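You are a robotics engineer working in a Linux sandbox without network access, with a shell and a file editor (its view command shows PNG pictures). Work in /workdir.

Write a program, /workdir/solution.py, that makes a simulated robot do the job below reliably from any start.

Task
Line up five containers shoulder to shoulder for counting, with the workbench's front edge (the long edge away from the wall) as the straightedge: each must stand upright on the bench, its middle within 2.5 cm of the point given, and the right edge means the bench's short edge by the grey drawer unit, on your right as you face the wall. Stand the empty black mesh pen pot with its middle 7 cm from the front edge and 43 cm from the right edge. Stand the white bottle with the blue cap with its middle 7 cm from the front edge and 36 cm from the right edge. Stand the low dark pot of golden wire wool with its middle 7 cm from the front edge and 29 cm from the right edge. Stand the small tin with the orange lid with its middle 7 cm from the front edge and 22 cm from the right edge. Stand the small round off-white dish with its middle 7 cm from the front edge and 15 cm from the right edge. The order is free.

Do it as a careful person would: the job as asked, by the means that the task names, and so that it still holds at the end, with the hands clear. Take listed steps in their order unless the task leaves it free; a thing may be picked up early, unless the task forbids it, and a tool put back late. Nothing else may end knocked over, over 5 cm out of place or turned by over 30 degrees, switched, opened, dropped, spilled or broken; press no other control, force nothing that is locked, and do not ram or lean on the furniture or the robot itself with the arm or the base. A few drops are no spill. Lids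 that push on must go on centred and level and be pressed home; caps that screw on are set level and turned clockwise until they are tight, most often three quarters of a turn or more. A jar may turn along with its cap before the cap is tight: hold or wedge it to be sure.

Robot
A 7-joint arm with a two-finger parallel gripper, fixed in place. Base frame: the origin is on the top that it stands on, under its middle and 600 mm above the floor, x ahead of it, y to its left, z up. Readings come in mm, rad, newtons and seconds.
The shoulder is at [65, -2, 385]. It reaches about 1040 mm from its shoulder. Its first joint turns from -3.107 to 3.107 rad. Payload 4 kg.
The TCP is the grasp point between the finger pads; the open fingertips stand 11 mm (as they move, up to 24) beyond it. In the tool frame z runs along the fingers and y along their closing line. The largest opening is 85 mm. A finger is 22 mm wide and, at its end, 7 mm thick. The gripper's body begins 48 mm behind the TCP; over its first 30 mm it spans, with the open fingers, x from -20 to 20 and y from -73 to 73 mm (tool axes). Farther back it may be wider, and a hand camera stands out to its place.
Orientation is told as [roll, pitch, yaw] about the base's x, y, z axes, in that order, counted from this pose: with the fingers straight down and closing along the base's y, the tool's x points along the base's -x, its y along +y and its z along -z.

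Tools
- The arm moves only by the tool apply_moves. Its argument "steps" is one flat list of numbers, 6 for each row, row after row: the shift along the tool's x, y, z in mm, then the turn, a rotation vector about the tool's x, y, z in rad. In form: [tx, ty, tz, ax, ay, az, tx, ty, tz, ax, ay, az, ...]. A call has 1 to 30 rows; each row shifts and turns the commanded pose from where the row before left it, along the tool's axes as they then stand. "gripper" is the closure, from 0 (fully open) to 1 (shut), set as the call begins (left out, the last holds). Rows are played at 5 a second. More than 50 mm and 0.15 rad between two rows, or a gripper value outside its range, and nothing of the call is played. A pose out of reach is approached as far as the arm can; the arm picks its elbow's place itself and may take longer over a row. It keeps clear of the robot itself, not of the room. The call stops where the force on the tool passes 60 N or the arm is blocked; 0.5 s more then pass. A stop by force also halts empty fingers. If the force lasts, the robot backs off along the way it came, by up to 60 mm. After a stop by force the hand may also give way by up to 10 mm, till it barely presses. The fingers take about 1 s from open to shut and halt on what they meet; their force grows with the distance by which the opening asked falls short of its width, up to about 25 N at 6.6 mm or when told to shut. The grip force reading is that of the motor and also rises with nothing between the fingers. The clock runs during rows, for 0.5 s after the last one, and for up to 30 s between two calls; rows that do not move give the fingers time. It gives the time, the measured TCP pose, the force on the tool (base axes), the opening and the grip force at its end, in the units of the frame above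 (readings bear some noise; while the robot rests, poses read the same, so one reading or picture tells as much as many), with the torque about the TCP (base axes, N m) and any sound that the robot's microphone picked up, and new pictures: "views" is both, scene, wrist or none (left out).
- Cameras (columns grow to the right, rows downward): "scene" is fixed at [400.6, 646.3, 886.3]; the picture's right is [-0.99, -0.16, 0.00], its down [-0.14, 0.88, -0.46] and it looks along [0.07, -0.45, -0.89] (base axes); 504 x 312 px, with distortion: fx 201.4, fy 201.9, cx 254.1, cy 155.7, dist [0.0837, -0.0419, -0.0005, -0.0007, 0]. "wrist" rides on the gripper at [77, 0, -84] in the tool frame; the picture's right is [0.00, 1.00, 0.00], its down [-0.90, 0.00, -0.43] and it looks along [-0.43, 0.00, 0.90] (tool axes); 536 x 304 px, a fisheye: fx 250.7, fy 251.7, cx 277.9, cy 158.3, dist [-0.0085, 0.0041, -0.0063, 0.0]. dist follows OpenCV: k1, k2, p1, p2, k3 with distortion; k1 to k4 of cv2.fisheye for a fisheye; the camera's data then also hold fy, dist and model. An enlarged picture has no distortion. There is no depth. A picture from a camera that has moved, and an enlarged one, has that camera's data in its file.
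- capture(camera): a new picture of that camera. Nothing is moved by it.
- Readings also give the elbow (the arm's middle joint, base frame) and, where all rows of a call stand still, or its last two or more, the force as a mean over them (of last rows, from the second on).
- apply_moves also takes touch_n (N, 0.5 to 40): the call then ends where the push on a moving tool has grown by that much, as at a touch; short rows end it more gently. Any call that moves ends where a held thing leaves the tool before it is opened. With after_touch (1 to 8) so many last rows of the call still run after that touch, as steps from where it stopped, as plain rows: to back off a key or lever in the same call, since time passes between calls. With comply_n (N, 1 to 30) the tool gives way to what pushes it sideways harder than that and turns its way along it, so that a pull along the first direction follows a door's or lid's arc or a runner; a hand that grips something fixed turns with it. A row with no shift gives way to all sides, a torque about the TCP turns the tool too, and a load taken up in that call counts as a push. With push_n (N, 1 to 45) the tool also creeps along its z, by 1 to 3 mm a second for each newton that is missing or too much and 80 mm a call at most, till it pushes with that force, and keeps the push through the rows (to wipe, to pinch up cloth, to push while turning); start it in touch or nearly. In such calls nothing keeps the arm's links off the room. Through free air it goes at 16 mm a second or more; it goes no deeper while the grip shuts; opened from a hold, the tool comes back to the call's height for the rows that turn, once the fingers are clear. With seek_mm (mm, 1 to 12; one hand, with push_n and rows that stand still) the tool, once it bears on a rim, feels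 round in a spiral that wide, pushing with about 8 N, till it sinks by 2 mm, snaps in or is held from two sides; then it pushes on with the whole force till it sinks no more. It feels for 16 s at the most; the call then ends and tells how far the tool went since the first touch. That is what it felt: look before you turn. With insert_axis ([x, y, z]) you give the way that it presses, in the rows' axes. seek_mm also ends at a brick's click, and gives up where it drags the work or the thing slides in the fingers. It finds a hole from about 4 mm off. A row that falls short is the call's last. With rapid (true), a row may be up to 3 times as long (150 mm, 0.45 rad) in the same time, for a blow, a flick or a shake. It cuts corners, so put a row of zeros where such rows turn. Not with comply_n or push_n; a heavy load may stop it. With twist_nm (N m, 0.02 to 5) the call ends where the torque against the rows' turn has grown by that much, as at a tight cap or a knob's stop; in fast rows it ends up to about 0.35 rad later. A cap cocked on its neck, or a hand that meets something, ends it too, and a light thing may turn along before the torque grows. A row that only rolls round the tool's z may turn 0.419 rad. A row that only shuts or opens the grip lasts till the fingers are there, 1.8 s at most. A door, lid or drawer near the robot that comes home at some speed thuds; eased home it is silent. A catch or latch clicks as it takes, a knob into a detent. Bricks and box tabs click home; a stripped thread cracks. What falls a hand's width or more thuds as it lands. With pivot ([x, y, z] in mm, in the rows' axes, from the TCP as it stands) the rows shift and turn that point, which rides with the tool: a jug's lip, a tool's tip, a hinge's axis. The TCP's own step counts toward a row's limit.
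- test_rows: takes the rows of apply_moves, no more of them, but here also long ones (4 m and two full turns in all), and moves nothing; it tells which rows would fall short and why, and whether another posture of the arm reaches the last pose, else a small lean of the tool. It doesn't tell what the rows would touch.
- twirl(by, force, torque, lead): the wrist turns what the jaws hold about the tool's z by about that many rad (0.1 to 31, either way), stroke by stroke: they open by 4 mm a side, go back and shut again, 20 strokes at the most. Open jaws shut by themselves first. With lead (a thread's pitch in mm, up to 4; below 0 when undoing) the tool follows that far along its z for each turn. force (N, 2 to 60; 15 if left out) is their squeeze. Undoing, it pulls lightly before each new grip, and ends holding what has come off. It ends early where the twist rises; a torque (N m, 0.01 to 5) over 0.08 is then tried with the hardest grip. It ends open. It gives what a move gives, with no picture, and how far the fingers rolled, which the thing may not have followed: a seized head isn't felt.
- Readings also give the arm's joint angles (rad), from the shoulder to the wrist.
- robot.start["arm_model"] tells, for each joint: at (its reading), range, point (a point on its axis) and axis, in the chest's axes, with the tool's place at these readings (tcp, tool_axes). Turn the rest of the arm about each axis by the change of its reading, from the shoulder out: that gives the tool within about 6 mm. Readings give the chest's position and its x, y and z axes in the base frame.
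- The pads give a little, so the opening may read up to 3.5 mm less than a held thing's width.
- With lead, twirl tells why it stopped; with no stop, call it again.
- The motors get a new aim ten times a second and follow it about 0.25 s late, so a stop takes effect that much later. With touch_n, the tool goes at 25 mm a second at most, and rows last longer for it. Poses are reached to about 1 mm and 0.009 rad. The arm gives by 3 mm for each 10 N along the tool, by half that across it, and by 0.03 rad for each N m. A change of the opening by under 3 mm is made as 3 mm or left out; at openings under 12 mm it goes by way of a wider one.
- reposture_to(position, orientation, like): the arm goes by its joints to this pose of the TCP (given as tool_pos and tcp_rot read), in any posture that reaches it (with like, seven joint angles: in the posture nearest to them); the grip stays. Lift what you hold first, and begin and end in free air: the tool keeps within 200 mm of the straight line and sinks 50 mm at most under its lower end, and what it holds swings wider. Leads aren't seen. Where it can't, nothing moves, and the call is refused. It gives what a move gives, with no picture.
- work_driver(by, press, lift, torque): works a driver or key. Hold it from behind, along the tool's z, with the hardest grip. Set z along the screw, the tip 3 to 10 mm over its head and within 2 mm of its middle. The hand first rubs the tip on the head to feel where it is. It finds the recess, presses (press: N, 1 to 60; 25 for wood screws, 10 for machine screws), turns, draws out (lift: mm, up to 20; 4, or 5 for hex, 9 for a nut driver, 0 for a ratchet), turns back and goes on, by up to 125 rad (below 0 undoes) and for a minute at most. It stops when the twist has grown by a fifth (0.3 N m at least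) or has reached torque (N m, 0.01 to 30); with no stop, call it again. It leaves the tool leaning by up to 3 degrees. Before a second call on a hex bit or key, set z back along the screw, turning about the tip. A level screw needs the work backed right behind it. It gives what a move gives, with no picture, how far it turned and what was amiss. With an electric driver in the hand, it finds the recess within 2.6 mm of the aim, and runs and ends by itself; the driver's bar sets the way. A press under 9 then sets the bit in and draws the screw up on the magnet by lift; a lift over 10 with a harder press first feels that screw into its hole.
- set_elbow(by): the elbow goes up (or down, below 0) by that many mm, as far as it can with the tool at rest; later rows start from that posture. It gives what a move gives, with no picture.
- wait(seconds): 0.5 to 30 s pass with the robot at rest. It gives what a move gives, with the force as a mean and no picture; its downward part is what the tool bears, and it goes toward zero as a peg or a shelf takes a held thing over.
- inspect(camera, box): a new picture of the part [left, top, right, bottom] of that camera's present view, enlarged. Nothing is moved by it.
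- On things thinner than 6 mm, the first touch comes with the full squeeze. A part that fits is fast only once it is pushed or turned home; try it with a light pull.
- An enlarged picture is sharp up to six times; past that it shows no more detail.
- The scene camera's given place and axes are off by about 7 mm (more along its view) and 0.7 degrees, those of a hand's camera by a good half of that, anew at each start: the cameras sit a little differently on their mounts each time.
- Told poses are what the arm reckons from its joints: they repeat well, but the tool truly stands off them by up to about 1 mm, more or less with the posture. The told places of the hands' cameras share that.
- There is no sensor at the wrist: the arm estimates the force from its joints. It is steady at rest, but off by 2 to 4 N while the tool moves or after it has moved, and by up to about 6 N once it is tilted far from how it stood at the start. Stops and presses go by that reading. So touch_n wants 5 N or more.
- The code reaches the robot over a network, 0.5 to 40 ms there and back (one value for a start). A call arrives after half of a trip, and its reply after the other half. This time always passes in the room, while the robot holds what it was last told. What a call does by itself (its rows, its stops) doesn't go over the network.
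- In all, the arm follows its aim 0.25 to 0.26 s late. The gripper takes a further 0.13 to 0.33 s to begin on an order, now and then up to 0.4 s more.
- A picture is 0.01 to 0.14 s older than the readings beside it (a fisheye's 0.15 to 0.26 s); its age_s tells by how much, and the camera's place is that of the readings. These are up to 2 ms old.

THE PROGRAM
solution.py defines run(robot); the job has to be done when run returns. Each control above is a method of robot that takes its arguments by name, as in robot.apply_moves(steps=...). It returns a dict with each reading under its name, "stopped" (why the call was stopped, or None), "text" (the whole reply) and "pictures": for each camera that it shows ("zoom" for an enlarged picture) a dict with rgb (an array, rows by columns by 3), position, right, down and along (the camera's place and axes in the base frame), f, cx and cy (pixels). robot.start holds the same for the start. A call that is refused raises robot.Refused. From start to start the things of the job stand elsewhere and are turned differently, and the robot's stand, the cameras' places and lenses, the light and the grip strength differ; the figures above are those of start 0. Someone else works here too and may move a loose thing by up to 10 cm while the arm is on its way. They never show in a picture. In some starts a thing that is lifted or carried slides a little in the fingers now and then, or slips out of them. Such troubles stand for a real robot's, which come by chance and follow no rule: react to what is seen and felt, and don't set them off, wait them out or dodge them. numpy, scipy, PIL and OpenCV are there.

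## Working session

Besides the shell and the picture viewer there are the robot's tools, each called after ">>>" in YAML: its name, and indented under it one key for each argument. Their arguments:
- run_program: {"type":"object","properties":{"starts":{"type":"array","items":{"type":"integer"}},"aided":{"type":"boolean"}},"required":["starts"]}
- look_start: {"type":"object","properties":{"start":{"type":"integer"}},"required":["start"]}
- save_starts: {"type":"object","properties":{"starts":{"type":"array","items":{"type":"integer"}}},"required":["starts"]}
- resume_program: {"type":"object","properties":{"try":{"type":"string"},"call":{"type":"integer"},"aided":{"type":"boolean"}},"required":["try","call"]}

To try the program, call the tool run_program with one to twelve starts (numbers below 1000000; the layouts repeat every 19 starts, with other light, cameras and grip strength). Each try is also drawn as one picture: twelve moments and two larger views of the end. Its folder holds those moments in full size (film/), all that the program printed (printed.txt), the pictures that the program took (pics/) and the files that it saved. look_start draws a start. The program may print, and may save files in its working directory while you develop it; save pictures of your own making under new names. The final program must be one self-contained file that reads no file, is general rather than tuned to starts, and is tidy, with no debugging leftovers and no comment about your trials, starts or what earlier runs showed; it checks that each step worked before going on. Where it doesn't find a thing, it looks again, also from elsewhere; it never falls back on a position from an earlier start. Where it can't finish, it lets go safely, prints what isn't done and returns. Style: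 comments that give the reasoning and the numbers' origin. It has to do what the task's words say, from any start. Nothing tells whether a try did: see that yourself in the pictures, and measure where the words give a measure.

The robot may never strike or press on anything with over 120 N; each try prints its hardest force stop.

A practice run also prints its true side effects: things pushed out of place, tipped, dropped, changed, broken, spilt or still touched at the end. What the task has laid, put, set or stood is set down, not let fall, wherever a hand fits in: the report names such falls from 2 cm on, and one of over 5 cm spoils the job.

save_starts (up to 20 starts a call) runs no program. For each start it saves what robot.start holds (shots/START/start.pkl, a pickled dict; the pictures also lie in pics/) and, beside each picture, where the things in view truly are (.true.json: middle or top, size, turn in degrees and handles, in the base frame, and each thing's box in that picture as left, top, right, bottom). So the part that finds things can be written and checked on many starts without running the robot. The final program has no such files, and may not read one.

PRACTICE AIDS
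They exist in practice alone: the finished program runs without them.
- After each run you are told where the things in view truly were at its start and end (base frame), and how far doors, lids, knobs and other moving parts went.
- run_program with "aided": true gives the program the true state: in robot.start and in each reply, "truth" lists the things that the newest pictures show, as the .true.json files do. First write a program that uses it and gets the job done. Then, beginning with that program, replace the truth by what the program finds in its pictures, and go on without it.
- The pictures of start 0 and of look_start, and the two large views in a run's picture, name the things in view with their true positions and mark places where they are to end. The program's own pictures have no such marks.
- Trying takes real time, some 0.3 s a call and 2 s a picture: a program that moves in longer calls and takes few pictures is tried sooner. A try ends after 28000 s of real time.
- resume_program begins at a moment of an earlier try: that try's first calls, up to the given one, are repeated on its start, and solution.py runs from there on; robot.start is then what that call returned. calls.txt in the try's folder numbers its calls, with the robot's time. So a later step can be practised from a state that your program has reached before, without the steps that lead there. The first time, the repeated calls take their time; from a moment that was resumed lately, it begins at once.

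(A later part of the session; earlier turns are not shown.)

View /workdir/pics/z.png

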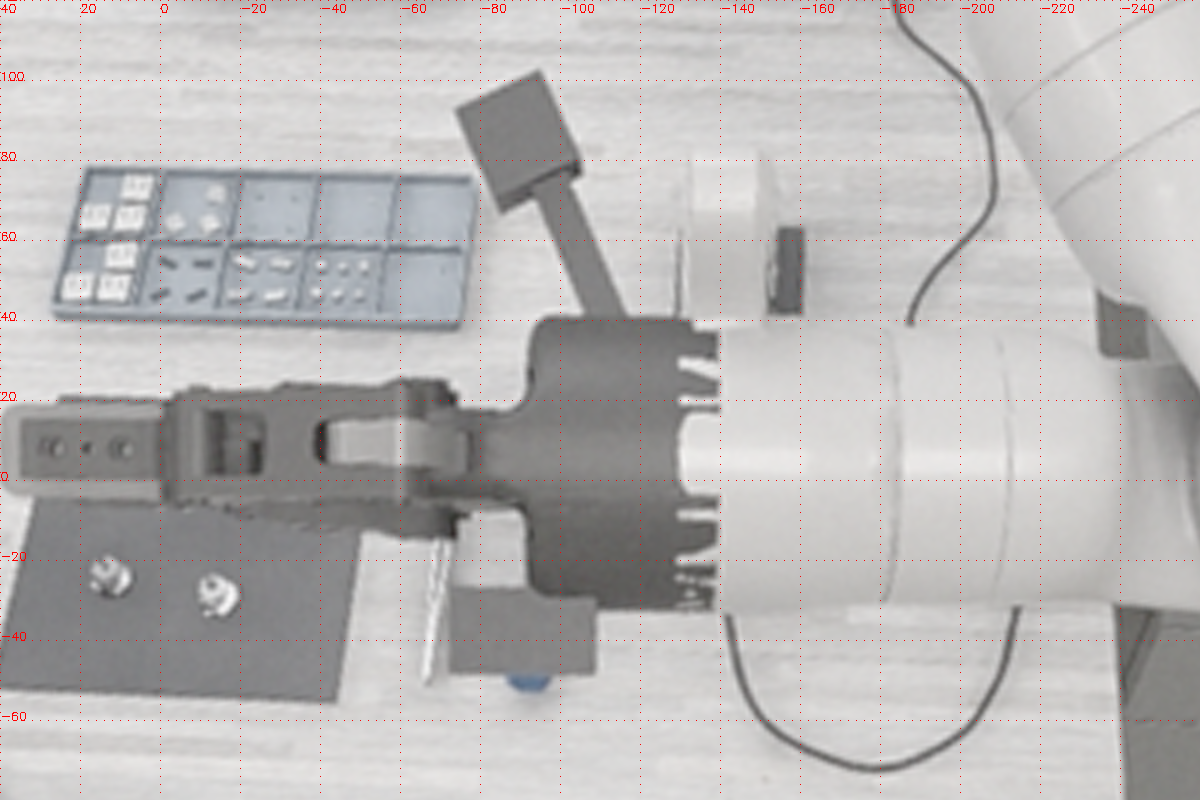

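```bash
cd /workdir; ls; ls dev; cat dev/p1_head.py; cat dev/p2_see.py
```

```text
dev
pics
runs
shots
solution.py
start0
aided1.py
base.py
calib_truth.py
crops.py
data.py
kin0.py
mont.py
mounts.pkl
ov.py
p1_head.py
p2_see.py
p3_calib.py
padfit.py
prof.py
show.py
vt.py
"""Line up five containers along the workbench's front edge.

The hand camera does all the seeing. The program calibrates it on the fingertips, finds the
bench's edges and the containers, and then moves one container at a time: it plans a grasp and
a low way round the clutter, watches the container until the fingers are about it, sets it down
by touch and measures where it stands. Whatever is not on its point is taken up again.

Lengths are in mm and angles in rad. A pose is [x, y, z, heading, lean]: the TCP in the base
frame, the compass direction in which the fingers point, and their angle from straight down.
The jaws always close level, with the camera on the upper side.
"""
from dataclasses import dataclass

import cv2
import numpy as np
from scipy import ndimage
from scipy.optimize import least_squares
from scipy.spatial.transform import Rotation

# ---------------------------------------------------------------------------- the job

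BENCH_Z = 160.0       # a 760 mm bench, seen from the robot's 600 mm stand
BENCH_DEPTH = 1000.0  # from its front edge to its back edge
ROW_V = 70.0          # the row's distance from the front edge, as the task gives it
UP = np.array([0.0, 0.0, 1.0])


@dataclass(frozen=True)
class Edge:
    """A circle on a container at which a picture channel changes."""
    radius: float
    height: float
    side: str     # where it shows: "far" from the camera, "near" to it or "all" round
    channel: str
    kind: str     # going outward the channel "rises", "falls" or has a "ridge"


@dataclass(frozen=True)
class Container:
    name: str
    row_u: float        # its point's distance from the right edge, as the task gives it
    tiers: tuple        # its outline as stacked cylinders: (radius, top)
    grip_height: float  # above its centre of mass, so that it hangs upright
    edges: tuple

    @property
    def radius(self):
        return self.tiers[0][0]

    @property
    def height(self):
        return self.tiers[-1][1]


# The sizes are the containers' own, measured on enlarged pictures. The bottle is held by its
# body and not by the cap; the others flare toward the top and are held across rim or lid.
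PEN_POT = Container("pen pot", 430.0, ((40.0, 98.0),), 88.0, (
    Edge(40.0, 97.5, "far", "light", "rises"), Edge(40.0, 90.5, "near", "light", "rises"),
    Edge(37.0, 90.5, "far", "light", "falls"), Edge(37.0, 97.5, "near", "light", "falls")))
BOTTLE = Container("bottle", 360.0, ((23.0, 88.0), (14.5, 114.0)), 60.0, (
    Edge(14.5, 114.0, "far", "warmth", "rises"), Edge(14.5, 97.0, "near", "warmth", "rises")))
WOOL_POT = Container("wool pot", 290.0, ((34.0, 32.0),), 23.0, (
    Edge(34.0, 30.0, "far", "light", "rises"), Edge(32.0, 0.0, "near", "light", "rises")))
TIN = Container("tin", 220.0, ((27.0, 38.0),), 28.0, (
    Edge(27.0, 38.0, "far", "warmth", "falls"), Edge(27.0, 30.0, "near", "warmth", "falls")))
DISH = Container("dish", 150.0, ((33.0, 25.0),), 23.0, (
    Edge(32.0, 25.0, "all", "light", "ridge"),))
# The hand leans in from the robot's side, so the row is best filled from its far end; the
# bottle goes first because it tends to stand where the others have to pass.
CONTAINERS = (BOTTLE, PEN_POT, WOOL_POT, TIN, DISH)


class Trouble(Exception):
    """A step did not work out; the hand has to let go and look again."""


# ---------------------------------------------------------------------------- hand and arm

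OPEN = 85.0
FINGERS_DOWN = np.diag([-1.0, 1.0, -1.0])  # the tool's axes where roll, pitch and yaw are zero


def turn(vector):
    return Rotation.from_rotvec(vector).as_matrix()


def wrap(angle):
    return (angle + np.pi) % (2 * np.pi) - np.pi


def compass(angle):
    """Level unit vectors."""
    angle = np.asarray(angle, float)
    return np.stack([np.cos(angle), np.sin(angle), np.zeros_like(angle)], -1)


def on_bench(xy, height=0.0):
    return np.array([xy[0], xy[1], BENCH_Z + height])


def tool_axes(heading, lean):
    """The tool's x, y and z as columns."""
    heading, lean = np.broadcast_arrays(heading, lean)
    ahead, cos, sin = compass(heading), np.cos(lean)[..., None], np.sin(lean)[..., None]
    return np.stack([cos * ahead + sin * UP, np.cross(ahead, UP), sin * ahead - cos * UP], -1)


def tool_of(reading):
    axes = Rotation.from_euler("xyz", reading["tcp_rot"]).as_matrix() @ FINGERS_DOWN
    return np.array(reading["tool_pos"], float), axes


def finger_boxes(opening):
    """Fingers and palm as (low corner, high corner) in the tool frame.

    Each finger swings on 57 mm links, which takes its tip from 11 mm beyond the TCP when open
    to 24 mm when shut. The other sizes are the data sheet's, or read off side views.
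    """
    half = opening / 2
    tip = np.sqrt(57.15 ** 2 - (half - 4.9) ** 2) - 32.0
    pad = [(-11, half, tip - 38), (11, half + 7.5, tip)]
    back = [(-13.5, half + 5, tip - 50), (13.5, half + 14, tip - 20)]
    knuckle = [(-19.5, half + 1, tip - 59), (19.5, half + 15, tip - 42)]
    link = [(-19.5, half - 10, tip - 70), (19.5, half + 1, tip - 50)]
    boxes = [np.array([(-20, -max(half + 30.5, 62), -80), (20, max(half + 30.5, 62), -48)])]
    for box in np.array([pad, back, knuckle, link], float):
        boxes += [box, np.sort(box * [1, -1, 1], axis=0)]
    return boxes


# ---------------------------------------------------------------------------- pictures

class View:
    """One picture of the hand camera, with the pose of that camera and of the hand."""

    def __init__(self, picture, reading, mount, cast=None):
        self.picture = picture
        self.tcp, self.tool = tool_of(reading)
        self.opening = float(reading["gripper_width"])
        self.set_mount(mount)
        rgb = picture["rgb"].astype(np.float32)
        grey = rgb.mean(-1)
        if cast is None:
            # The bench is grey and fills the bright part of any view from above, so it tells
            # the camera's colour cast. Clipped pixels tell nothing.
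            good = (rgb.max(-1) < 250) & (grey > 0.5 * np.percentile(grey, 90))
            cast = np.median(rgb[good] / grey[good, None], axis=0)
        self.cast = cast
        rgb = rgb / cast / np.percentile(grey, 80)
        red, blue = rgb[..., 0], rgb[..., 2]
        self.channels = {"light": rgb.mean(-1).astype(np.float32),  # about 1 on the bench
                         "warmth": ((red - blue) / (red + blue + 0.2)).astype(np.float32)}

    def set_mount(self, mount):
        """Correct the told camera pose by a shift and a rotation vector in the tool's axes."""
        told = np.array([self.picture[key] for key in ("right", "down", "along")]).T
        self.origin = self.picture["position"] + self.tool @ mount[:3]
        self.axes = turn(self.tool @ mount[3:]) @ told

    def project(self, points):
        """Columns and rows of base-frame points; far outside where the lens can't see them."""
        lens = self.picture
        x, y, z = np.moveaxis((points - self.origin) @ self.axes, -1, 0)
        radial = np.hypot(x, y) + 1e-9
        angle = np.arctan2(radial, z)
        if lens.get("model") == "fisheye":
            bend = 1 + sum(k * angle ** (2 * i + 2) for i, k in enumerate(lens["dist"]))
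            scale = angle * bend / radial
        else:
            scale = 1 / np.maximum(z, 1e-3)
        column = lens["cx"] + lens["f"] * x * scale
        row = lens["cy"] + lens.get("fy", lens["f"]) * y * scale
        return np.where(angle < 1.04, column, -1e4), row  # the image circle ends at 1.07 rad

    def hidden(self, points):
        """Whether the hand stands between the camera and these points."""
        eye = (self.origin - self.tcp) @ self.tool
        rays = ((points - self.origin) @ self.tool).astype(np.float32) + np.float32(1e-6)
        inverse = [1 / rays[..., i] for i in range(3)]
        hidden = np.zeros(rays.shape[:-1], bool)
        for low, high in finger_boxes(self.opening):
            enter, leave = np.float32(0), np.float32(1)
            for i in range(3):
                a = np.float32(low[i] - 1.5 - eye[i]) * inverse[i]
                b = np.float32(high[i] + 1.5 - eye[i]) * inverse[i]
                enter = np.maximum(enter, np.minimum(a, b))
                leave = np.minimum(leave, np.maximum(a, b))
            hidden |= enter < leave
        return hidden

    def sample(self, points, channels, mask_hand=True):
        """The channels at a 2-D array of points, NaN where the picture doesn't show them."""
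        column, row = (a.astype(np.float32) for a in self.project(points))
        if mask_hand:
            column[self.hidden(points)] = -1e4
        return [cv2.remap(self.channels[name], column, row, cv2.INTER_LINEAR,
                          borderValue=float("nan")) for name in channels]

    def pixel_size(self, point):
        return np.linalg.norm(point - self.origin) / self.picture["f"]


def ring_mean(image, cell, inner, outer):
    """Each cell's mean over a ring about it; NaN where less than half of the ring is seen."""
    reach = int(outer / cell) + 1
    distance = cell * np.hypot(*np.mgrid[-reach:reach + 1, -reach:reach + 1])
    ring = ((distance >= inner) & (distance <= outer)).astype(np.float32)
    ring /= ring.sum()
    total, seen = (cv2.filter2D(a, -1, ring, borderType=cv2.BORDER_CONSTANT) for a in (
        np.nan_to_num(image), np.isfinite(image).astype(np.float32)))
    return np.where(seen > 0.5, total / np.maximum(seen, 0.5), np.nan)


def ramp(value, low, high):
    return np.clip((value - low) / (high - low), 0, 1)


def likeness(view, thing, feet, cell):
    """How well the picture fits this container standing at each of a grid of places, 0 to 1.

    The picture is laid onto the level of the container's top, where it is a circle of known
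    size from any side. The limits lie between the container's colours and the bench's.
    """
    def level(height):
        return view.sample(feet + height * UP, ("light", "warmth"))

    def ring(image, inner, outer):
        return ring_mean(image.astype(np.float32), cell, inner, outer)

    if thing is BOTTLE:    # a small blue disc with no blue around it, on something white
        blue = ramp(-level(106)[1], 0.08, 0.25)
        return ring(blue, 0, 12) * (1 - ramp(ring(blue, 22, 32), 0.1, 0.45))
    if thing is TIN:       # an orange disc with neither orange nor a black rim around it
        light, warmth = level(35)
        orange, dark = ramp(warmth, 0.12, 0.3), ramp(-light, -0.45, -0.3)
        return (ring(orange, 0, 24) * (1 - ramp(ring(orange, 31, 37), 0.05, 0.6))
                * (1 - ramp(ring(dark, 26, 33), 0.25, 0.6)))
    if thing is WOOL_POT:  # a golden disc inside a black rim
        light, warmth = level(28)
        return (ring(ramp(warmth, 0.12, 0.3), 0, 21)
                * ramp(ring(ramp(-light, -0.55, -0.35), 29, 34), 0.2, 0.8))
    if thing is PEN_POT:   # a thin dark rim, high above a dark disc
        light = level(94)[0]
        beside = (ring(light, 26, 32) + ring(light, 45, 51)) / 2
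        foot = ring(ramp(-level(2)[0], -0.6, -0.4), 0, 34)
        return ramp(1 - ring(light, 36.5, 40.5) / beside, 0.05, 0.6) * ramp(foot, 0.5, 0.9)
    # The dish is as grey as the bench: all that marks it is shading that runs in rings, whereas
    # the bench's grain runs straight. Slopes are capped so that faint ones count as well.
    light, warmth = level(22)
    smooth = cv2.GaussianBlur(np.log(light + 0.05), (0, 0), 1.5 / cell)
    slope = (np.gradient(smooth, axis=1) * 1j + np.gradient(smooth, axis=0)) / cell
    doubled = np.nan_to_num(slope ** 2 / (np.abs(slope) ** 2 + 0.006 ** 2))
    reach = int(38 / cell)
    x, y = cell * np.mgrid[-reach:reach + 1, -reach:reach + 1]
    band = (np.hypot(x, y) > 23) & (np.hypot(x, y) < 36)
    kernel = band * np.exp(2j * np.arctan2(y, x)) / band.sum()
    rings = sum(cv2.filter2D(part(doubled).astype(np.float32), -1, part(kernel))
                for part in (np.real, np.imag))
    foreign = np.maximum(ramp(np.abs(warmth), 0.1, 0.2), ramp(-light, -0.45, -0.3))
    return ramp(rings, 0, 0.5) * (1 - ramp(ring(foreign, 0, 33), 0.05, 0.3))


def edge_points(view, thing, foot, axes, span):
    """Where the picture shows the container's edges, within span of where they are expected.

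    Gives the rays to the points found, their circles' radii and heights, and the share of the
    outline that was open to view.
    """
    outward = compass(np.linspace(0, 2 * np.pi, 72, endpoint=False)) @ axes.T
    blur = max(0.9 * view.pixel_size(foot + thing.height * UP), 0.35)
    step = blur / 3
    count = int((span + 5 * blur) / step)
    offsets = step * np.arange(-count, count + 1)
    rays, circles, visible, total = [], [], 0, 0
    for edge in thing.edges:
        circle = foot + edge.height * axes[:, 2] + edge.radius * outward
        facing = np.sum((view.origin - circle) * outward, axis=1) > 0
        chosen = {"near": facing, "far": ~facing, "all": facing | ~facing}[edge.side]
        if not chosen.any():
            continue
        points = circle[chosen, None] + offsets[:, None] * outward[chosen, None]
        profile, = view.sample(points, (edge.channel,))
        if edge.kind == "ridge":
            width = max(blur, 0.8) / step
            bent = np.log(ndimage.uniform_filter1d(np.nan_to_num(profile, nan=1), 3, 0) + 0.05)
            bent[np.isnan(profile)] = np.nan
            response = -ndimage.gaussian_filter1d(bent, width, order=2, truncate=3) * width ** 2
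            least = 0.004
        else:
            response = ndimage.gaussian_filter1d(profile, 3, order=1, truncate=3) * 3
            response *= 1 if edge.kind == "rises" else -1
            least = 0.025
        total += len(points)
        visible += np.isfinite(response[:, count]).sum()
        response = np.nan_to_num(response, nan=np.inf)
        inner = response[:, 1:-1]
        peak = (inner > response[:, :-2]) & (inner >= response[:, 2:]) & (inner > least)
        peak &= np.isfinite(inner) & (np.abs(offsets[1:-1]) <= span)
        best = np.argmax(np.where(peak, inner, 0), axis=1) + 1
        for i in np.flatnonzero(peak.any(axis=1)):
            before, top, after = response[i, best[i] - 1:best[i] + 2]
            between = step * 0.5 * (before - after) / (before - 2 * top + after)
            rays.append(points[i, best[i]] + between * outward[chosen][i] - view.origin)
            circles.append((edge.radius, edge.height))
    return np.reshape(rays, (-1, 3)), np.reshape(circles, (-1, 2)), visible, total


def edge_misses(view, rays, circles, foot, axis):
    """By how much each ray passes outside its circle, for a container with this foot and axis."""
    centres = foot + circles[:, 1:] * axis - view.origin
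    hits = rays * ((centres @ axis) / (rays @ axis))[:, None]
    return np.linalg.norm(hits - centres, axis=1) - circles[:, 0]


@dataclass
class Fit:
    foot: np.ndarray  # the middle of the container's underside
    tip: float        # its turn about the jaws' closing line
    support: float    # the share of its visible edges that lie where the fit puts them
    visible: float    # the share of its edges that is open to view


def fit_outline(view, thing, foot, span, held=False):
    """Fit a container's edges, starting within span of its foot.

    One that stands can only be elsewhere on the bench. One that is held can also have slid up
    or down, or have tipped about the closing line.
    """
    foot, hinge, tip = np.array(foot, float), view.tool[:, 1], 0.0
    near = max(0.7, 0.8 * view.pixel_size(foot + thing.height * UP))

    def placed(change):
        if not held:
            return foot + [change[0], change[1], 0], 0.0
        return foot + change[:3], tip + change[3] / 100

    for width in (span, max(span / 2, 2 * near), 2 * near):
        rays, circles, visible, total = edge_points(view, thing, foot, turn(hinge * tip), width)
        if len(rays) < 12:
            return Fit(foot, tip, 0.0, visible / total)

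        def misses(change):
            new_foot, new_tip = placed(change)
            axis = turn(hinge * new_tip)[:, 2]
            return np.r_[edge_misses(view, rays, circles, new_foot, axis), 0.02 * change]

        change = least_squares(misses, np.zeros(4 if held else 2), loss="cauchy",
                               f_scale=width / 4, max_nfev=20).x
        agree = np.sum(np.abs(misses(change)[:len(rays)]) < near)
        foot, tip = placed(change)
    return Fit(foot, tip, min(agree / max(visible, 1), 1.0), visible / total)


def sightings(view, thing, low, high):
    """Likely places of a standing container within a box of the bench: (score, fit), best first."""
    cell = 2.0
    x, y = np.meshgrid(*(np.arange(a - 60, b + 60, cell) for a, b in zip(low, high)),
                       indexing="ij")
    feet = np.stack([x, y, np.full_like(x, BENCH_Z)], -1)
    score = cv2.GaussianBlur(np.nan_to_num(likeness(view, thing, feet, cell)), (0, 0), 1.0)
    # In views flatter than 25 degrees, rims run together with what lies behind them.
    away = np.hypot(x - view.origin[0], y - view.origin[1])
    score[away > (view.origin[2] - BENCH_Z - thing.height) / np.tan(0.44)] = 0
    found = []
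    for _ in range(3):
        best = np.unravel_index(np.argmax(score), score.shape)
        if score[best] < 0.15:
            break
        fit = fit_outline(view, thing, feet[best], 7.0)
        found.append((float(score[best]), fit))
        score[np.hypot(x - x[best], y - y[best]) < 30] = 0
    return sorted(found, key=lambda sighting: -sighting[0] * sighting[1].support)
```

```bash
cd /workdir; cat dev/p3_calib.py; echo ------; cat dev/padfit.py; echo ------; cat dev/vt.py; echo -----; cat dev/data.py
```

```text
# ---------------------------------------------------------------------------- camera mount

def pad_outline(opening):
    """Points on the pads' edges that stand out against the bench, and the way out at each.

    Both are in the tool frame. The ends of the edges are left out since corners are rounded.
    """
    inner, outer, tip = opening / 2, opening / 2 + 7.5, 11.0
    points, outward = [], []
    for first, last, count, out in (
            ((11, inner + 2.5, tip), (11, outer - 1.5, tip), 5, (0, 0, 1)),
            ((6, inner, tip), (-6, inner, tip), 8, (0, -1, 0)),
            ((-11, inner, tip - 7), (-11, inner, tip - 32), 10, (-1, 0, 0)),
            ((11, outer, tip - 2), (11, outer, tip - 9), 5, (0, 1, 0))):
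        for mirror in ([1, 1, 1], [1, -1, 1]):
            points += list(np.linspace(first, last, count) * mirror)
            outward += [np.multiply(out, mirror)] * count
    return np.array(points), np.array(outward, float)


def find_pads(views):
    """Find the open pads' outline in whole pictures: (view, rough mount, pixels, normals).

    The fingers keep their place in the picture while the background changes, so each pixel's
    brightest value shows them against bare bench.
    """
    view = views[0]
    light = np.max([v.channels["light"] for v in views], axis=0)
    points, outward = pad_outline(view.opening)
    pads, beyond = (p @ view.tool.T + view.tcp for p in (points, points + outward))

    def brightness(pixels):
        return ndimage.map_coordinates(light, [pixels[..., 1], pixels[..., 0]], order=1,
                                       mode="nearest")

    def pixels_of(places):
        return np.stack(view.project(places), -1)

    # The mount is off by about 4 mm along each axis: search four times as far.
    view.set_mount(np.zeros(6))
    shifts = np.mgrid[-16:16.1:1, -16:16.1:1, -16:16.1:1].reshape(3, -1).T
    moved = -(shifts @ view.tool.T)[:, None]
    centre, out = pixels_of(pads + moved), pixels_of(beyond + moved)
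    out = (out - centre) / np.linalg.norm(out - centre, axis=-1, keepdims=True)
    contrast = np.minimum(brightness(centre + 2 * out), 0.8) - brightness(centre - 2 * out)
    best = np.argmax(contrast.mean(axis=1))
    if contrast[best].mean() < 0.15:
        raise Trouble("the fingertips can't be made out")
    offsets = np.arange(-6, 6.01, 0.25)
    profiles = brightness(centre[best, :, None] + offsets[:, None] * out[best, :, None])
    slope = np.maximum(np.gradient(profiles, axis=1), 0) ** 2 * (np.abs(offsets) < 4)
    found = centre[best] + out[best] * ((slope @ offsets) / (slope.sum(axis=1) + 1e-9))[:, None]

    def pixel_misses(mount):
        """By how many pixels the pads' edges, as this mount shows them, miss those found."""
        view.set_mount(mount)
        edge = pixels_of(pads)
        along = pixels_of(pads + runs) - edge
        along /= np.linalg.norm(along, axis=1, keepdims=True)
        return (found - edge)[:, 0] * along[:, 1] - (found - edge)[:, 1] * along[:, 0]

    runs = np.gradient(points, axis=0)
    return shifts[best], found, pads
------
from vt import *
exec(open('p3_calib.py').read())
np.set_printoptions(precision=2,suppress=True,linewidth=150)
M=pickle.load(open('mounts.pkl','rb'))
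D=[]
for d in runs():
    log=load(d);cast=mk(log[2]).cast
    vs=[mk(e,cast=cast) for e in log if e['tag']=='survey']
    sh,found,pads=find_pads(vs);D.append((vs[0],M[d],found))
def outline(g,opening):
    inner,outer,tip,hw=opening/2+g[0],opening/2+g[1],g[2],g[3]
    P=[];Rn=[]
    for first,last,count in (((hw, inner + 2.5, tip), (hw, outer - 1.5, tip), 5),((6, inner, tip), (-6, inner, tip), 8),((-hw, inner, tip - 7), (-hw, inner, tip - 32), 10),((hw, outer, tip - 2), (hw, outer, tip - 9), 5)):
        for m in ([1,1,1],[1,-1,1]):
            P+=list(np.linspace(first,last,count)*m);r=np.subtract(last,first)*m;Rn+=[r/np.linalg.norm(r)*m[1]]*count
    return np.array(P),np.array(Rn)
def miss(v,m,found,g):
    v.set_mount(m);P,Rn=outline(g,85.)
    a=np.stack(v.project(P@v.tool.T+v.tcp),-1);b=np.stack(v.project((P+Rn)@v.tool.T+v.tcp),-1)-a;b/=np.linalg.norm(b,axis=1,keepdims=True)
    return (found-a)[:,0]*b[:,1]-(found-a)[:,1]*b[:,0]
s=least_squares(lambda g:np.concatenate([miss(*x,g) for x in D]),[0,7.5,9,11],loss='soft_l1');g=s.x;print(g,s.fun.std(),s.fun.reshape(len(D),-1).mean(0))
for v,m,found in D:
    s=least_squares(lambda x:np.r_[miss(v,x*[1,1,1,.01,.01,.01],found,g)/.5,x[:3]/4,x[3:]/.7],np.zeros(6))
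    x=s.x*[1,1,1,.01,.01,.01]
    eff=lambda m:m[:3]+np.cross(m[3:],np.array([0,0,10])-[77,0,-84])
    print(v.opening,x[:3],np.degrees(x[3:]),np.degrees(m[3:]),eff(x)-eff(m),s.fun[:-6].std()*.5)
------
import sys,time
exec(open('/workdir/dev/p1_head.py').read());exec(open('/workdir/dev/p2_see.py').read())
from data import runs,load,truth,NAMES,pickle
TH={t.name:t for t in CONTAINERS}
def mk(e,mount=np.zeros(6),cast=None):
    p,R=e['pose'];rd={'tool_pos':p,'tcp_rot':Rotation.from_matrix(R@FINGERS_DOWN).as_euler('xyz'),'gripper_width':e['width']}
    return View(e['pic'],rd,mount,cast)
-----
import pickle,glob,numpy as np,cv2
NAMES={'pen pot':'pen pot','bottle':'alcohol bottle','wool pot':'tip cleaner pot','tin':'sealed tin of flux','dish':'alcohol dish'}
def runs(pat=('005','006')):
    return sorted(d for p in pat for d in glob.glob(f'/workdir/runs/{p}_start*'))
def load(d): return pickle.load(open(d+'/log.pkl','rb'))
def truth(e):
    T={t['name']:t for t in e['truth']}
    return {k:T[v] for k,v in NAMES.items() if v in T}
def proj(c,P):
    d=np.asarray(P,float)-c['position'];x=d@c['right'];y=d@c['down'];z=d@c['along']
    r=np.hypot(x,y)+1e-9;t=np.arctan2(r,z);k=c['dist']
    s=t*(1+k[0]*t**2+k[1]*t**4+k[2]*t**6+k[3]*t**8)/r
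    return np.stack([c['cx']+c['f']*x*s,c['cy']+c['fy']*y*s],-1)
```

```bash
cd /workdir; cat dev/base.py; echo ------; cat dev/aided1.py; ls runs
```

```text
import numpy as np, cv2, pickle
from scipy.spatial.transform import Rotation as Rot
DOWN=np.diag([-1.,1.,-1.])
def rot(v): return Rot.from_rotvec(v).as_matrix()
def tool_axes(az,tilt):
    return rot([0,0,az])@rot([0,-tilt,0])@np.diag([1.,-1.,-1.])
def pose_of(r):
    return np.array(r['tool_pos'],float),Rot.from_euler('xyz',r['tcp_rot']).as_matrix()@DOWN
def rpy(R): return Rot.from_matrix(R@DOWN).as_euler('xyz')
SH=np.array([60.,0,385.]);L1=420.8;L2=314.3;L3=309.5
def posture(p,R):
    w=p-L3*R[:,2]-SH;d=np.linalg.norm(w)
    if d>L1+L2: return None
    q1=np.arctan2(w[1],w[0]);q4=np.arccos((d*d-L1*L1-L2*L2)/(2*L1*L2))
    q2=np.arccos(w[2]/d)-np.arctan2(L2*np.sin(q4),L1+L2*np.cos(q4))
    M=(rot([0,0,q1])@rot([0,q2+q4,0])).T@R@np.diag([-1.,-1,1])
    a,b,c=Rot.from_matrix(M).as_euler('ZYZ')
    if abs(a)>np.pi/2: a-=np.sign(a)*np.pi;b=-b;c-=np.sign(c)*np.pi
    return np.array([q1,q2,0,q4,-a,b,-c])
def rows_to(p0,R0,p1,R1,step=45.,turn=0.14):
    rv=Rot.from_matrix(R0.T@R1).as_rotvec()
    n=int(max(1,np.ceil(np.linalg.norm(p1-p0)/step),np.ceil(np.linalg.norm(rv)/turn)))
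    out=[];R=R0
    for i in range(n):
        out.append(list(R.T@(p1-p0)/n)+list(rv/n));R=R@rot(rv/n)
    return out
class Arm:
    def __init__(s,robot): s.r=robot;s.last=robot.start
    def go(s,p,R,**k):
        rows=rows_to(*pose_of(s.last),np.array(p,float),R)
        s.last=s.r.apply_moves(steps=[float(x) for r in rows for x in r],**k)
        pp,RR=pose_of(s.last)
        print('go',np.round(p),'err',np.round(pp-p,1),np.round(Rot.from_matrix(RR@R.T).as_rotvec(),3),s.last['stopped'],np.round(s.last['joint angles'],2),s.last['time_s'],s.last['force'],s.last['gripper_width'])
        return s.last
    def repost(s,p,R):
        q=posture(np.array(p,float),R)
        s.last=s.r.reposture_to(position=[float(x) for x in p],orientation=[float(x) for x in rpy(R)],like=[float(x) for x in q])
        print(np.round(q,2),s.last['text'])
------
import numpy as np, cv2, pickle
from scipy.spatial.transform import Rotation as Rot
DOWN=np.diag([-1.,1.,-1.])
BZ=160.
_p=print
_f=open('dbg.txt','w')
def print(*a):
    _p(*a,file=_f,flush=True)
    if str(a[0]).startswith(('MOVED','LOST')): _p(*a)
def rot(v): return Rot.from_rotvec(v).as_matrix()
def tool_axes(az,tilt):
    az,tilt=np.broadcast_arrays(az,tilt)
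    ca,sa,ct,st=np.cos(az),np.sin(az),np.cos(tilt),np.sin(tilt)
    return np.stack([np.stack([ca*ct,sa,ca*st],-1),np.stack([sa*ct,-ca,sa*st],-1),np.stack([st,0*st,-ct],-1)],-2)
def pose_of(r):
    return np.array(r['tool_pos'],float),Rot.from_euler('xyz',r['tcp_rot']).as_matrix()@DOWN
def rpy(R): return Rot.from_matrix(R@DOWN).as_euler('xyz')
SH=np.array([60.,0,385.]);L1=420.8;L2=314.3;L3=309.5
def posture(p,R):
    w=p-L3*R[:,2]-SH;d=np.linalg.norm(w)
    if d>L1+L2: return None
    q1=np.arctan2(w[1],w[0]);q4=np.arccos((d*d-L1*L1-L2*L2)/(2*L1*L2))
    q2=np.arccos(w[2]/d)-np.arctan2(L2*np.sin(q4),L1+L2*np.cos(q4))
    M=(rot([0,0,q1])@rot([0,q2+q4,0])).T@R@np.diag([-1.,-1,1])
    a,b,c=Rot.from_matrix(M).as_euler('ZYZ')
    if abs(a)>np.pi/2: a-=np.sign(a)*np.pi;b=-b;c-=np.sign(c)*np.pi
    return np.array([q1,q2,0,q4,-a,b,-c])
def rows_to(p0,R0,p1,R1,step=45.,turn=0.14):
    rv=Rot.from_matrix(R0.T@R1).as_rotvec()
    n=int(max(1,np.ceil(np.linalg.norm(p1-p0)/step),np.ceil(np.linalg.norm(rv)/turn)))
    out=[];R=R0
    for i in range(n):
        out.append(list(R.T@(p1-p0)/n)+list(rv/n));R=R@rot(rv/n)
    return out
class Arm:
    def __init__(s,robot): s.r=robot;s.last=robot.start;s.log=[]
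    def go(s,tag,W,step=45,turn=0.14,**k):
        p0,R0=pose_of(s.last);rows=[]
        for w in W:
            p,R=np.array(w[:3],float),tool_axes(w[3],w[4])
            rows+=rows_to(p0,R0,p,R,step,turn);p0,R0=p,R
        for i in range(0,len(rows),30):
            s.last=s.r.apply_moves(steps=[float(x) for r in rows[i:i+30] for x in r],**k)
            if s.last['stopped']: break
        pp,RR=pose_of(s.last)
        print(tag,np.round(p),'err',np.round(pp-p,1),np.round(Rot.from_matrix(RR@R.T).as_rotvec(),3),s.last['stopped'],np.round(s.last['joint angles'],1),s.last['time_s'],s.last['force'],s.last['gripper_width'],s.last['gripper_force'])
        if s.last['stopped']: print(s.last['text'])
        return s.last
    def repost(s,w):
        p,R=np.array(w[:3],float),tool_axes(w[3],w[4])
        q=posture(p,R)
        s.last=s.r.reposture_to(position=[float(x) for x in p],orientation=[float(x) for x in rpy(R)],like=[float(x) for x in q])
    def grip(s,g):
        s.last=s.r.apply_moves(steps=[0.]*6,gripper=g)
        print('grip',g,s.last['gripper_width'],s.last['gripper_force'],s.last['time_s'],s.last['force'])
    def shot(s,tag,name=None):
        r=s.r.capture(camera='wrist')
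        s.T={t['name']:t for t in r['truth']}
        s.log.append(dict(tag=tag,name=name,pic=r['pictures']['wrist'],truth=r['truth'],pose=pose_of(s.last),width=s.last['gripper_width']))
        if name:
            t=s.T[name];print('   ',tag,name,t['centre'],t['tilt'],t['foot_top_z'])
            return np.array(t['centre'][:2])
K={'pen pot':(40,98,88,430),'alcohol bottle':(23,114,60,360),'tip cleaner pot':(34,30,23,290),'sealed tin of flux':(27,38,28,220),'alcohol dish':(33,25,23,150)}
def reach(p,az,tilt): return np.linalg.norm(p-L3*tool_axes(az,tilt)[:,2]-SH)
def run(robot):
    a=Arm(robot)
    try: job(a,robot)
    finally: pickle.dump(a.log,open('log.pkl','wb'))
def job(a,robot):
    a.shot('start')
    def sv(az,r,z,t): return [60+r*np.cos(az),r*np.sin(az),z,az,t]
    a.repost(sv(0.2,420,520,0.35));a.shot('survey')
    for w in [sv(0.2,520,520,0.95)]:
        a.go('sv',[w]);a.shot('survey')
    b=a.T['workbench'];yaw=np.radians(b['yaw']-180)
    eu=np.array([np.cos(yaw),np.sin(yaw)]);ev=np.array([np.sin(yaw),-np.cos(yaw)])
    corner=np.array(b['centre'][:2])-850*eu-500*ev
    for u,v,t in [(560,520,0.8),(560,220,0.8),(200,150,0.55)]:
        xy=corner+u*eu+v*ev;az=np.arctan2(xy[1],xy[0]-60)
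        a.go('sv',[[*xy,460,az,t]]);a.shot('survey')
    for name in ['alcohol bottle','pen pot','tip cleaner pot','sealed tin of flux','alcohol dish']:
        r,H,h,u=K[name];g=corner+u*eu+70*ev
        c=np.array(a.T[name]['centre'][:2])
        for k in range(4):
            az=np.arctan2(c[1],c[0]-60);az2=yaw+(0.5 if name=='pen pot' else 0.2)
            P=np.array([*c,BZ+h]);G=np.array([*g,BZ+h])
            for tilt in np.radians(np.arange(50 if H>50 else 30,76,2.5)):
                if reach(P+[0,0,30],az,tilt)<718 and reach(P,az,tilt)<718 and reach(G+[0,0,30],az2,tilt)<718: break
            z=tool_axes(az,tilt)[:,2]
            look=P-75*z+[0,0,35 if H>50 else 25]
            p0,R0=pose_of(a.last)
            if k==0: a.go('over',[[look[0],look[1],BZ+190,az,tilt]]);a.shot('over',name)
            a.go('look',[[*look,az,tilt]])
            c2=a.shot('look',name)
            if np.linalg.norm(c2-c)<2: break
            print('MOVED',c,c2);c=c2
            a.go('up',[[look[0],look[1],BZ+190,az,tilt]])
        print('tilt',np.degrees(tilt))
        ent=P-45*z
        if name=='pen pot': ent=P-55*np.array([np.cos(az),np.sin(az),0])
        a.go('entry',[[*ent,az,tilt]])
        a.go('in',[[*P,az,tilt]],step=5,touch_n=8)
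        c2=a.shot('at',name)
        if np.linalg.norm(c2-c)>3: print('MOVED LATE')
        a.grip(1);a.shot('gripped',name)
        a.go('lift',[[*(P+[0,0,35]),az,tilt]],step=12);a.shot('lifted',name)
        via=corner+u*eu+(190 if H<35 or r==27 else 70)*ev
        a.go('carry',[[*via,BZ+h+35,az2,tilt],[*g,BZ+h+35,az2,tilt]],step=30,turn=0.1);c3=a.shot('carried',name)
        if a.last['gripper_width']<r: 
            print('LOST');a.grip(0);a.go('up',[[*pose_of(a.last)[0][:2],BZ+200,az2,tilt]]);a.shot('lost',name);continue
        a.go('down',[[*g,BZ+h+12,az2,tilt]],step=12)
        a.go('touch',[[*g,BZ+h-5,az2,tilt]],step=1.5,touch_n=6)
        a.shot('touch',name)
        a.grip(0);a.shot('released',name)
        p0,_=pose_of(a.last);z=tool_axes(az2,tilt)[:,2]
        back=p0-60*z if name!='pen pot' else p0-60*np.array([np.cos(az2),np.sin(az2),0])+[0,0,20]
        a.go('out',[[*back,az2,tilt]],step=15)
        a.go('out',[[*(back+[0,0,40]),az2,tilt]]);c4=a.shot('placed',name);print('RESULT',name,c4-g)
        a.go('up',[[back[0],back[1],BZ+190,az2,tilt]])
    xy=corner+260*eu+140*ev;az=np.arctan2(xy[1],xy[0]-60)
    a.go('sv',[[*xy,400,az,0.6]]);a.shot('final')
002_start7
003_start0
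004_start0
005_start0
005_start4
006_start1
006_start10
006_start11
006_start13
006_start14
006_start15
006_start17
006_start18
006_start2
006_start3
006_start6
006_start7
```

```bash
cd /workdir; cat dev/show.py dev/mont.py; ls runs/006_start1 runs/006_start1/* | head -60; cat runs/006_start1/dbg.txt | head -40
```

```text
from vt import *
def draw(v,th,f,s=1):
    im=v.picture['rgb'][...,::-1].copy()
    c,r=np.meshgrid(np.arange(0,im.shape[1],1.),np.arange(0,im.shape[0],1.))
    rays,cir,_,_=edge_points(v,th,f.foot,turn(v.tool[:,1]*f.tip),2.0)
    for a,b in zip(*v.project(rays+v.origin)): cv2.circle(im,(int(round(a)),int(round(b))),1,(0,0,255),-1)
    for lo,hi in finger_boxes(v.opening):
        for i in range(3):
            for a in (lo,hi):
                for b in (lo,hi):
                    P=np.zeros((30,3));P[:,i]=np.linspace(lo[i],hi[i],30);P[:,(i+1)%3]=a[(i+1)%3];P[:,(i+2)%3]=b[(i+2)%3]
                    for x,y in zip(*v.project(P@v.tool.T+v.tcp)):
                        if 0<=x<im.shape[1]-1 and 0<=y<im.shape[0]-1: im[int(round(y)),int(round(x))]=(0,255,0)
    cv2.putText(im,f'{f.support:.2f} {f.visible:.2f} {np.degrees(f.tip):.1f}',(5,15),0,0.5,(0,0,255),1)
    return im
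if __name__=='__main__':
    log=load('/workdir/runs/006_start'+sys.argv[1]);cast=mk(log[2]).cast;ims=[]
    inv={v:k for k,v in NAMES.items()}
    for e in log:
        if e['tag'] in('look','at','carried') and e['name'] in ('pen pot','tip cleaner pot','alcohol dish'):
            n=inv[e['name']];t=truth(e)[n];v=mk(e,cast=cast);foot=np.array([*t['centre'][:2],t['foot_top_z'][0]])
            f=fit_outline(v,TH[n],foot,8,held=e['tag']=='carried');print(e['tag'],n,(f.foot-foot).round(1))
            ims.append(draw(v,TH[n],f))
    cv2.imwrite('../pics/z.png',np.vstack([np.hstack(ims[i:i+3]) for i in range(0,9,3)]))
import sys,pickle,cv2,numpy as np
log=pickle.load(open(sys.argv[1]+'/log.pkl','rb'))
tags=sys.argv[2].split(',');n=int(sys.argv[3]) if len(sys.argv)>3 else 3
ims=[]
for e in log:
    if e['tag'] in tags:
        im=e['pic']['rgb'][...,::-1].copy();cv2.putText(im,e['tag'],(5,15),0,0.5,(0,0,255),1);ims.append(im)
while len(ims)%n: ims.append(ims[0]*0)
cv2.imwrite('/workdir/pics/z.png',np.vstack([np.hstack(ims[i:i+n]) for i in range(0,len(ims),n)]))
runs/006_start1/calls.txt
runs/006_start1/dbg.txt
runs/006_start1/film.png
runs/006_start1/log.pkl
runs/006_start1/printed.txt
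runs/006_start1/solution.py

runs/006_start1:
calls.txt
dbg.txt
film
film.png
log.pkl
pics
printed.txt
solution.py

runs/006_start1/film:
00_0s.png
01_12s.png
02_23s.png
03_36s.png
04_47s.png
05_60s.png
06_65s.png
07_77s.png
08_90s.png
09_102s.png
10_115s.png
11_126s.png

runs/006_start1/pics:
000_scene.json
000_scene.png
000_wrist.json
000_wrist.png
001_wrist.json
001_wrist.png
004_wrist.json
004_wrist.png
006_wrist.json
006_wrist.png
008_wrist.json
008_wrist.png
011_wrist.json
011_wrist.png
013_wrist.json
013_wrist.png
016_wrist.json
016_wrist.png
018_wrist.json
018_wrist.png
021_wrist.json
021_wrist.png
024_wrist.json
024_wrist.png
026_wrist.json
026_wrist.png
029_wrist.json
029_wrist.png
sv [570. 103. 520.] err [-0.4 -0.4 -0.6] [-0.005  0.008 -0.001] None [ 0.6 -0.1  0.3  2.   0.1  0.3 -0.1] 7.4 [-2.3, -2.1, 3.2] 85.1 0.0
sv [810.  50. 460.] err [ 1.8  0.4 -0.2] [ 0.006  0.001 -0.001] None [ 0.3  0.6  0.4  1.2 -0.4  0.6  0.3] 9.4 [-3.3, -2.0, 1.7] 85.1 0.0
sv [810. 350. 460.] err [-0.8 -1.2  0.4] [-0.002 -0.007  0.002] None [ 0.6  0.8  0.3  0.9 -0.3  0.7  0.2] 12.1 [-2.0, -2.3, 0.9] 85.1 0.1
sv [450. 420. 460.] err [0.1 1.2 0.3] [0.003 0.003 0.001] None [ 1.   0.3  0.2  1.5 -0.1  0.8  0.1] 15.2 [-1.1, -1.1, 2.0] 85.1 0.1
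over [314. 281. 350.] err [ 9.6 10.4  9.5] [-0.02   0.015 -0.002] None [ 0.6 -0.1 -0.2  2.5  0.2 -0.1 -0.2] 17.3 [-1.3, -3.5, 0.0] 85.1 0.1
    over alcohol bottle [352.0, 324.0, 215.0] 0 [160.0, 270.0]
look [314. 281. 303.] err [ 9.7 10.3 53.6] [-0.02   0.016 -0.002] None [ 0.4 -0.1 -0.4  2.5  0.4 -0.2 -0.4] 18.4 [-2.9, -1.8, 2.3] 85.1 0.1
    look alcohol bottle [352.0, 324.0, 215.0] 0 [160.0, 270.0]
tilt 50.0
entry [329. 298. 249.] err [ -5.7  -6.8 104.9] [-0.02   0.016 -0.002] None [ 0.1 -0.1 -0.6  2.5  0.5 -0.2 -0.5] 19.6 [-4.3, -3.3, 1.5] 85.1 0.0
in [352. 324. 220.] err [-25.9 -29.1 123.8] [-0.026  0.022 -0.003] None [-0.8 -0.2 -1.3  2.5  1.1 -0.4 -1. ] 21.2 [-2.1, -4.2, 0.1] 85.1 0.1
    at alcohol bottle [352.0, 324.0, 215.0] 0 [160.0, 270.0]
grip 1 0.0 22.2 23.1 [-2.2, -4.2, 0.1]
    gripped alcohol bottle [352.0, 324.0, 215.0] 0 [160.0, 270.0]
lift [352. 324. 255.] err [-25.9 -29.   88.8] [-0.026  0.022 -0.003] None [-0.8 -0.2 -1.3  2.5  1.1 -0.4 -1. ] 23.8 [-2.2, -4.2, 0.1] 0.0 23.0
    lifted alcohol bottle [352.0, 324.0, 215.0] 0 [160.0, 270.0]
carry [610. 500. 255.] err [-0.2  1.1  1. ] [0.    0.002 0.001] None [ 0.7  0.9 -0.4  1.4 -1.5 -0.8  1.2] 30.6 [-4.5, -2.3, 1.7] 0.0 22.3
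    carried alcohol bottle [352.0, 324.0, 215.0] 0 [160.0, 270.0]
LOST
grip 0 85.1 0.1 32.5 [-4.3, -2.3, 1.6]
up [610. 501. 360.] err [-0.4 -0.7  0.3] [0.001 0.004 0.002] None [ 0.7  0.8 -0.5  1.3 -1.8 -0.9  1.5] 33.6 [-1.9, -0.8, 2.1] 85.1 0.1
    lost alcohol bottle [352.0, 324.0, 215.0] 0 [160.0, 270.0]
over [769. 364. 350.] err [-1.1  1.   0.3] [ 0.002 -0.005 -0.002] None [ 0.1  0.9 -0.8  1.3 -1.7 -0.5  2.1] 36.1 [-3.4, -2.2, 3.7] 85.1 0.1
    over pen pot [820.0, 390.0, 209.0] 0 [160.0, 258.0]
look [769. 364. 331.] err [ 0.7 -0.9  1.1] [ 0.002 -0.005 -0.003] None [ 0.1  0.9 -0.8  1.3 -1.7 -0.5  2.1] 37.6 [-4.2, -2.3, 1.9] 85.1 0.1
    look pen pot [820.0, 390.0, 209.0] 0 [160.0, 258.0]
tilt 50.0
entry [771. 365. 248.] err [-1.  -0.5 -0.9] [-0.003  0.004  0.005] None [ 0.1  1.  -0.6  1.4 -1.4 -0.4  1.7] 38.6 [-1.9, -1.2, 0.1] 85.1 0.0
in [820. 390. 248.] err [-0.2  0.2  0.4] [ 0.004  0.004 -0.005] None [ 0.2  1.1 -0.7  1.1 -1.7 -0.4  2.1] 41.6 [-3.9, -3.7, 3.2] 85.1 0.1
    at pen pot [820.0, 390.0, 209.0] 0 [160.0, 258.0]
grip 1 79.5 27.5 43.4 [-3.7, -3.9, 3.1]
    gripped pen pot [820.0, 390.0, 209.0] 0 [160.0, 258.0]
lift [820. 390. 283.] err [ 0.1  0.7 -0.5] [ 0.001 -0.001  0.004] None [ 0.2  1.1 -0.8  1.1 -1.7 -0.5  2.2] 44.5 [-4.8, -2.2, 1.4] 79.5 27.9
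    lifted pen pot [821.0, 391.0, 243.0] 0 [193.0, 292.0]
carry [680. 500. 283.] err [ 0.6  0.2 -0.5] [-0.    -0.002 -0.002] None [ 0.4  0.9 -0.6  1.4 -1.5 -0.6  1.7] 46.4 [-1.4, -4.0, 0.2] 79.5 27.7
    carried pen pot [681.0, 500.0, 243.0] 0 [194.0, 292.0]
down [680. 500. 260.] err [-0.2 -0.3 -0.5] [-0.002 -0.001 -0.002] None [ 0.4  1.  -0.6  1.4 -1.4 -0.6  1.6] 47.3 [-3.5, -2.9, 2.1] 79.5 28.0
touch [680. 500. 243.] err [0.6 0.  5.6] [ 0.003  0.001 -0.003] None [ 0.4  1.  -0.6  1.4 -1.3 -0.5  1.5] 50.2 [-2.9, -2.7, 6.0] 79.5 27.0
    touch pen pot [681.0, 500.0, 209.0] 0 [160.0, 258.0]
grip 0 85.1 0.0 51.6 [-2.3, -1.7, 1.4]
```

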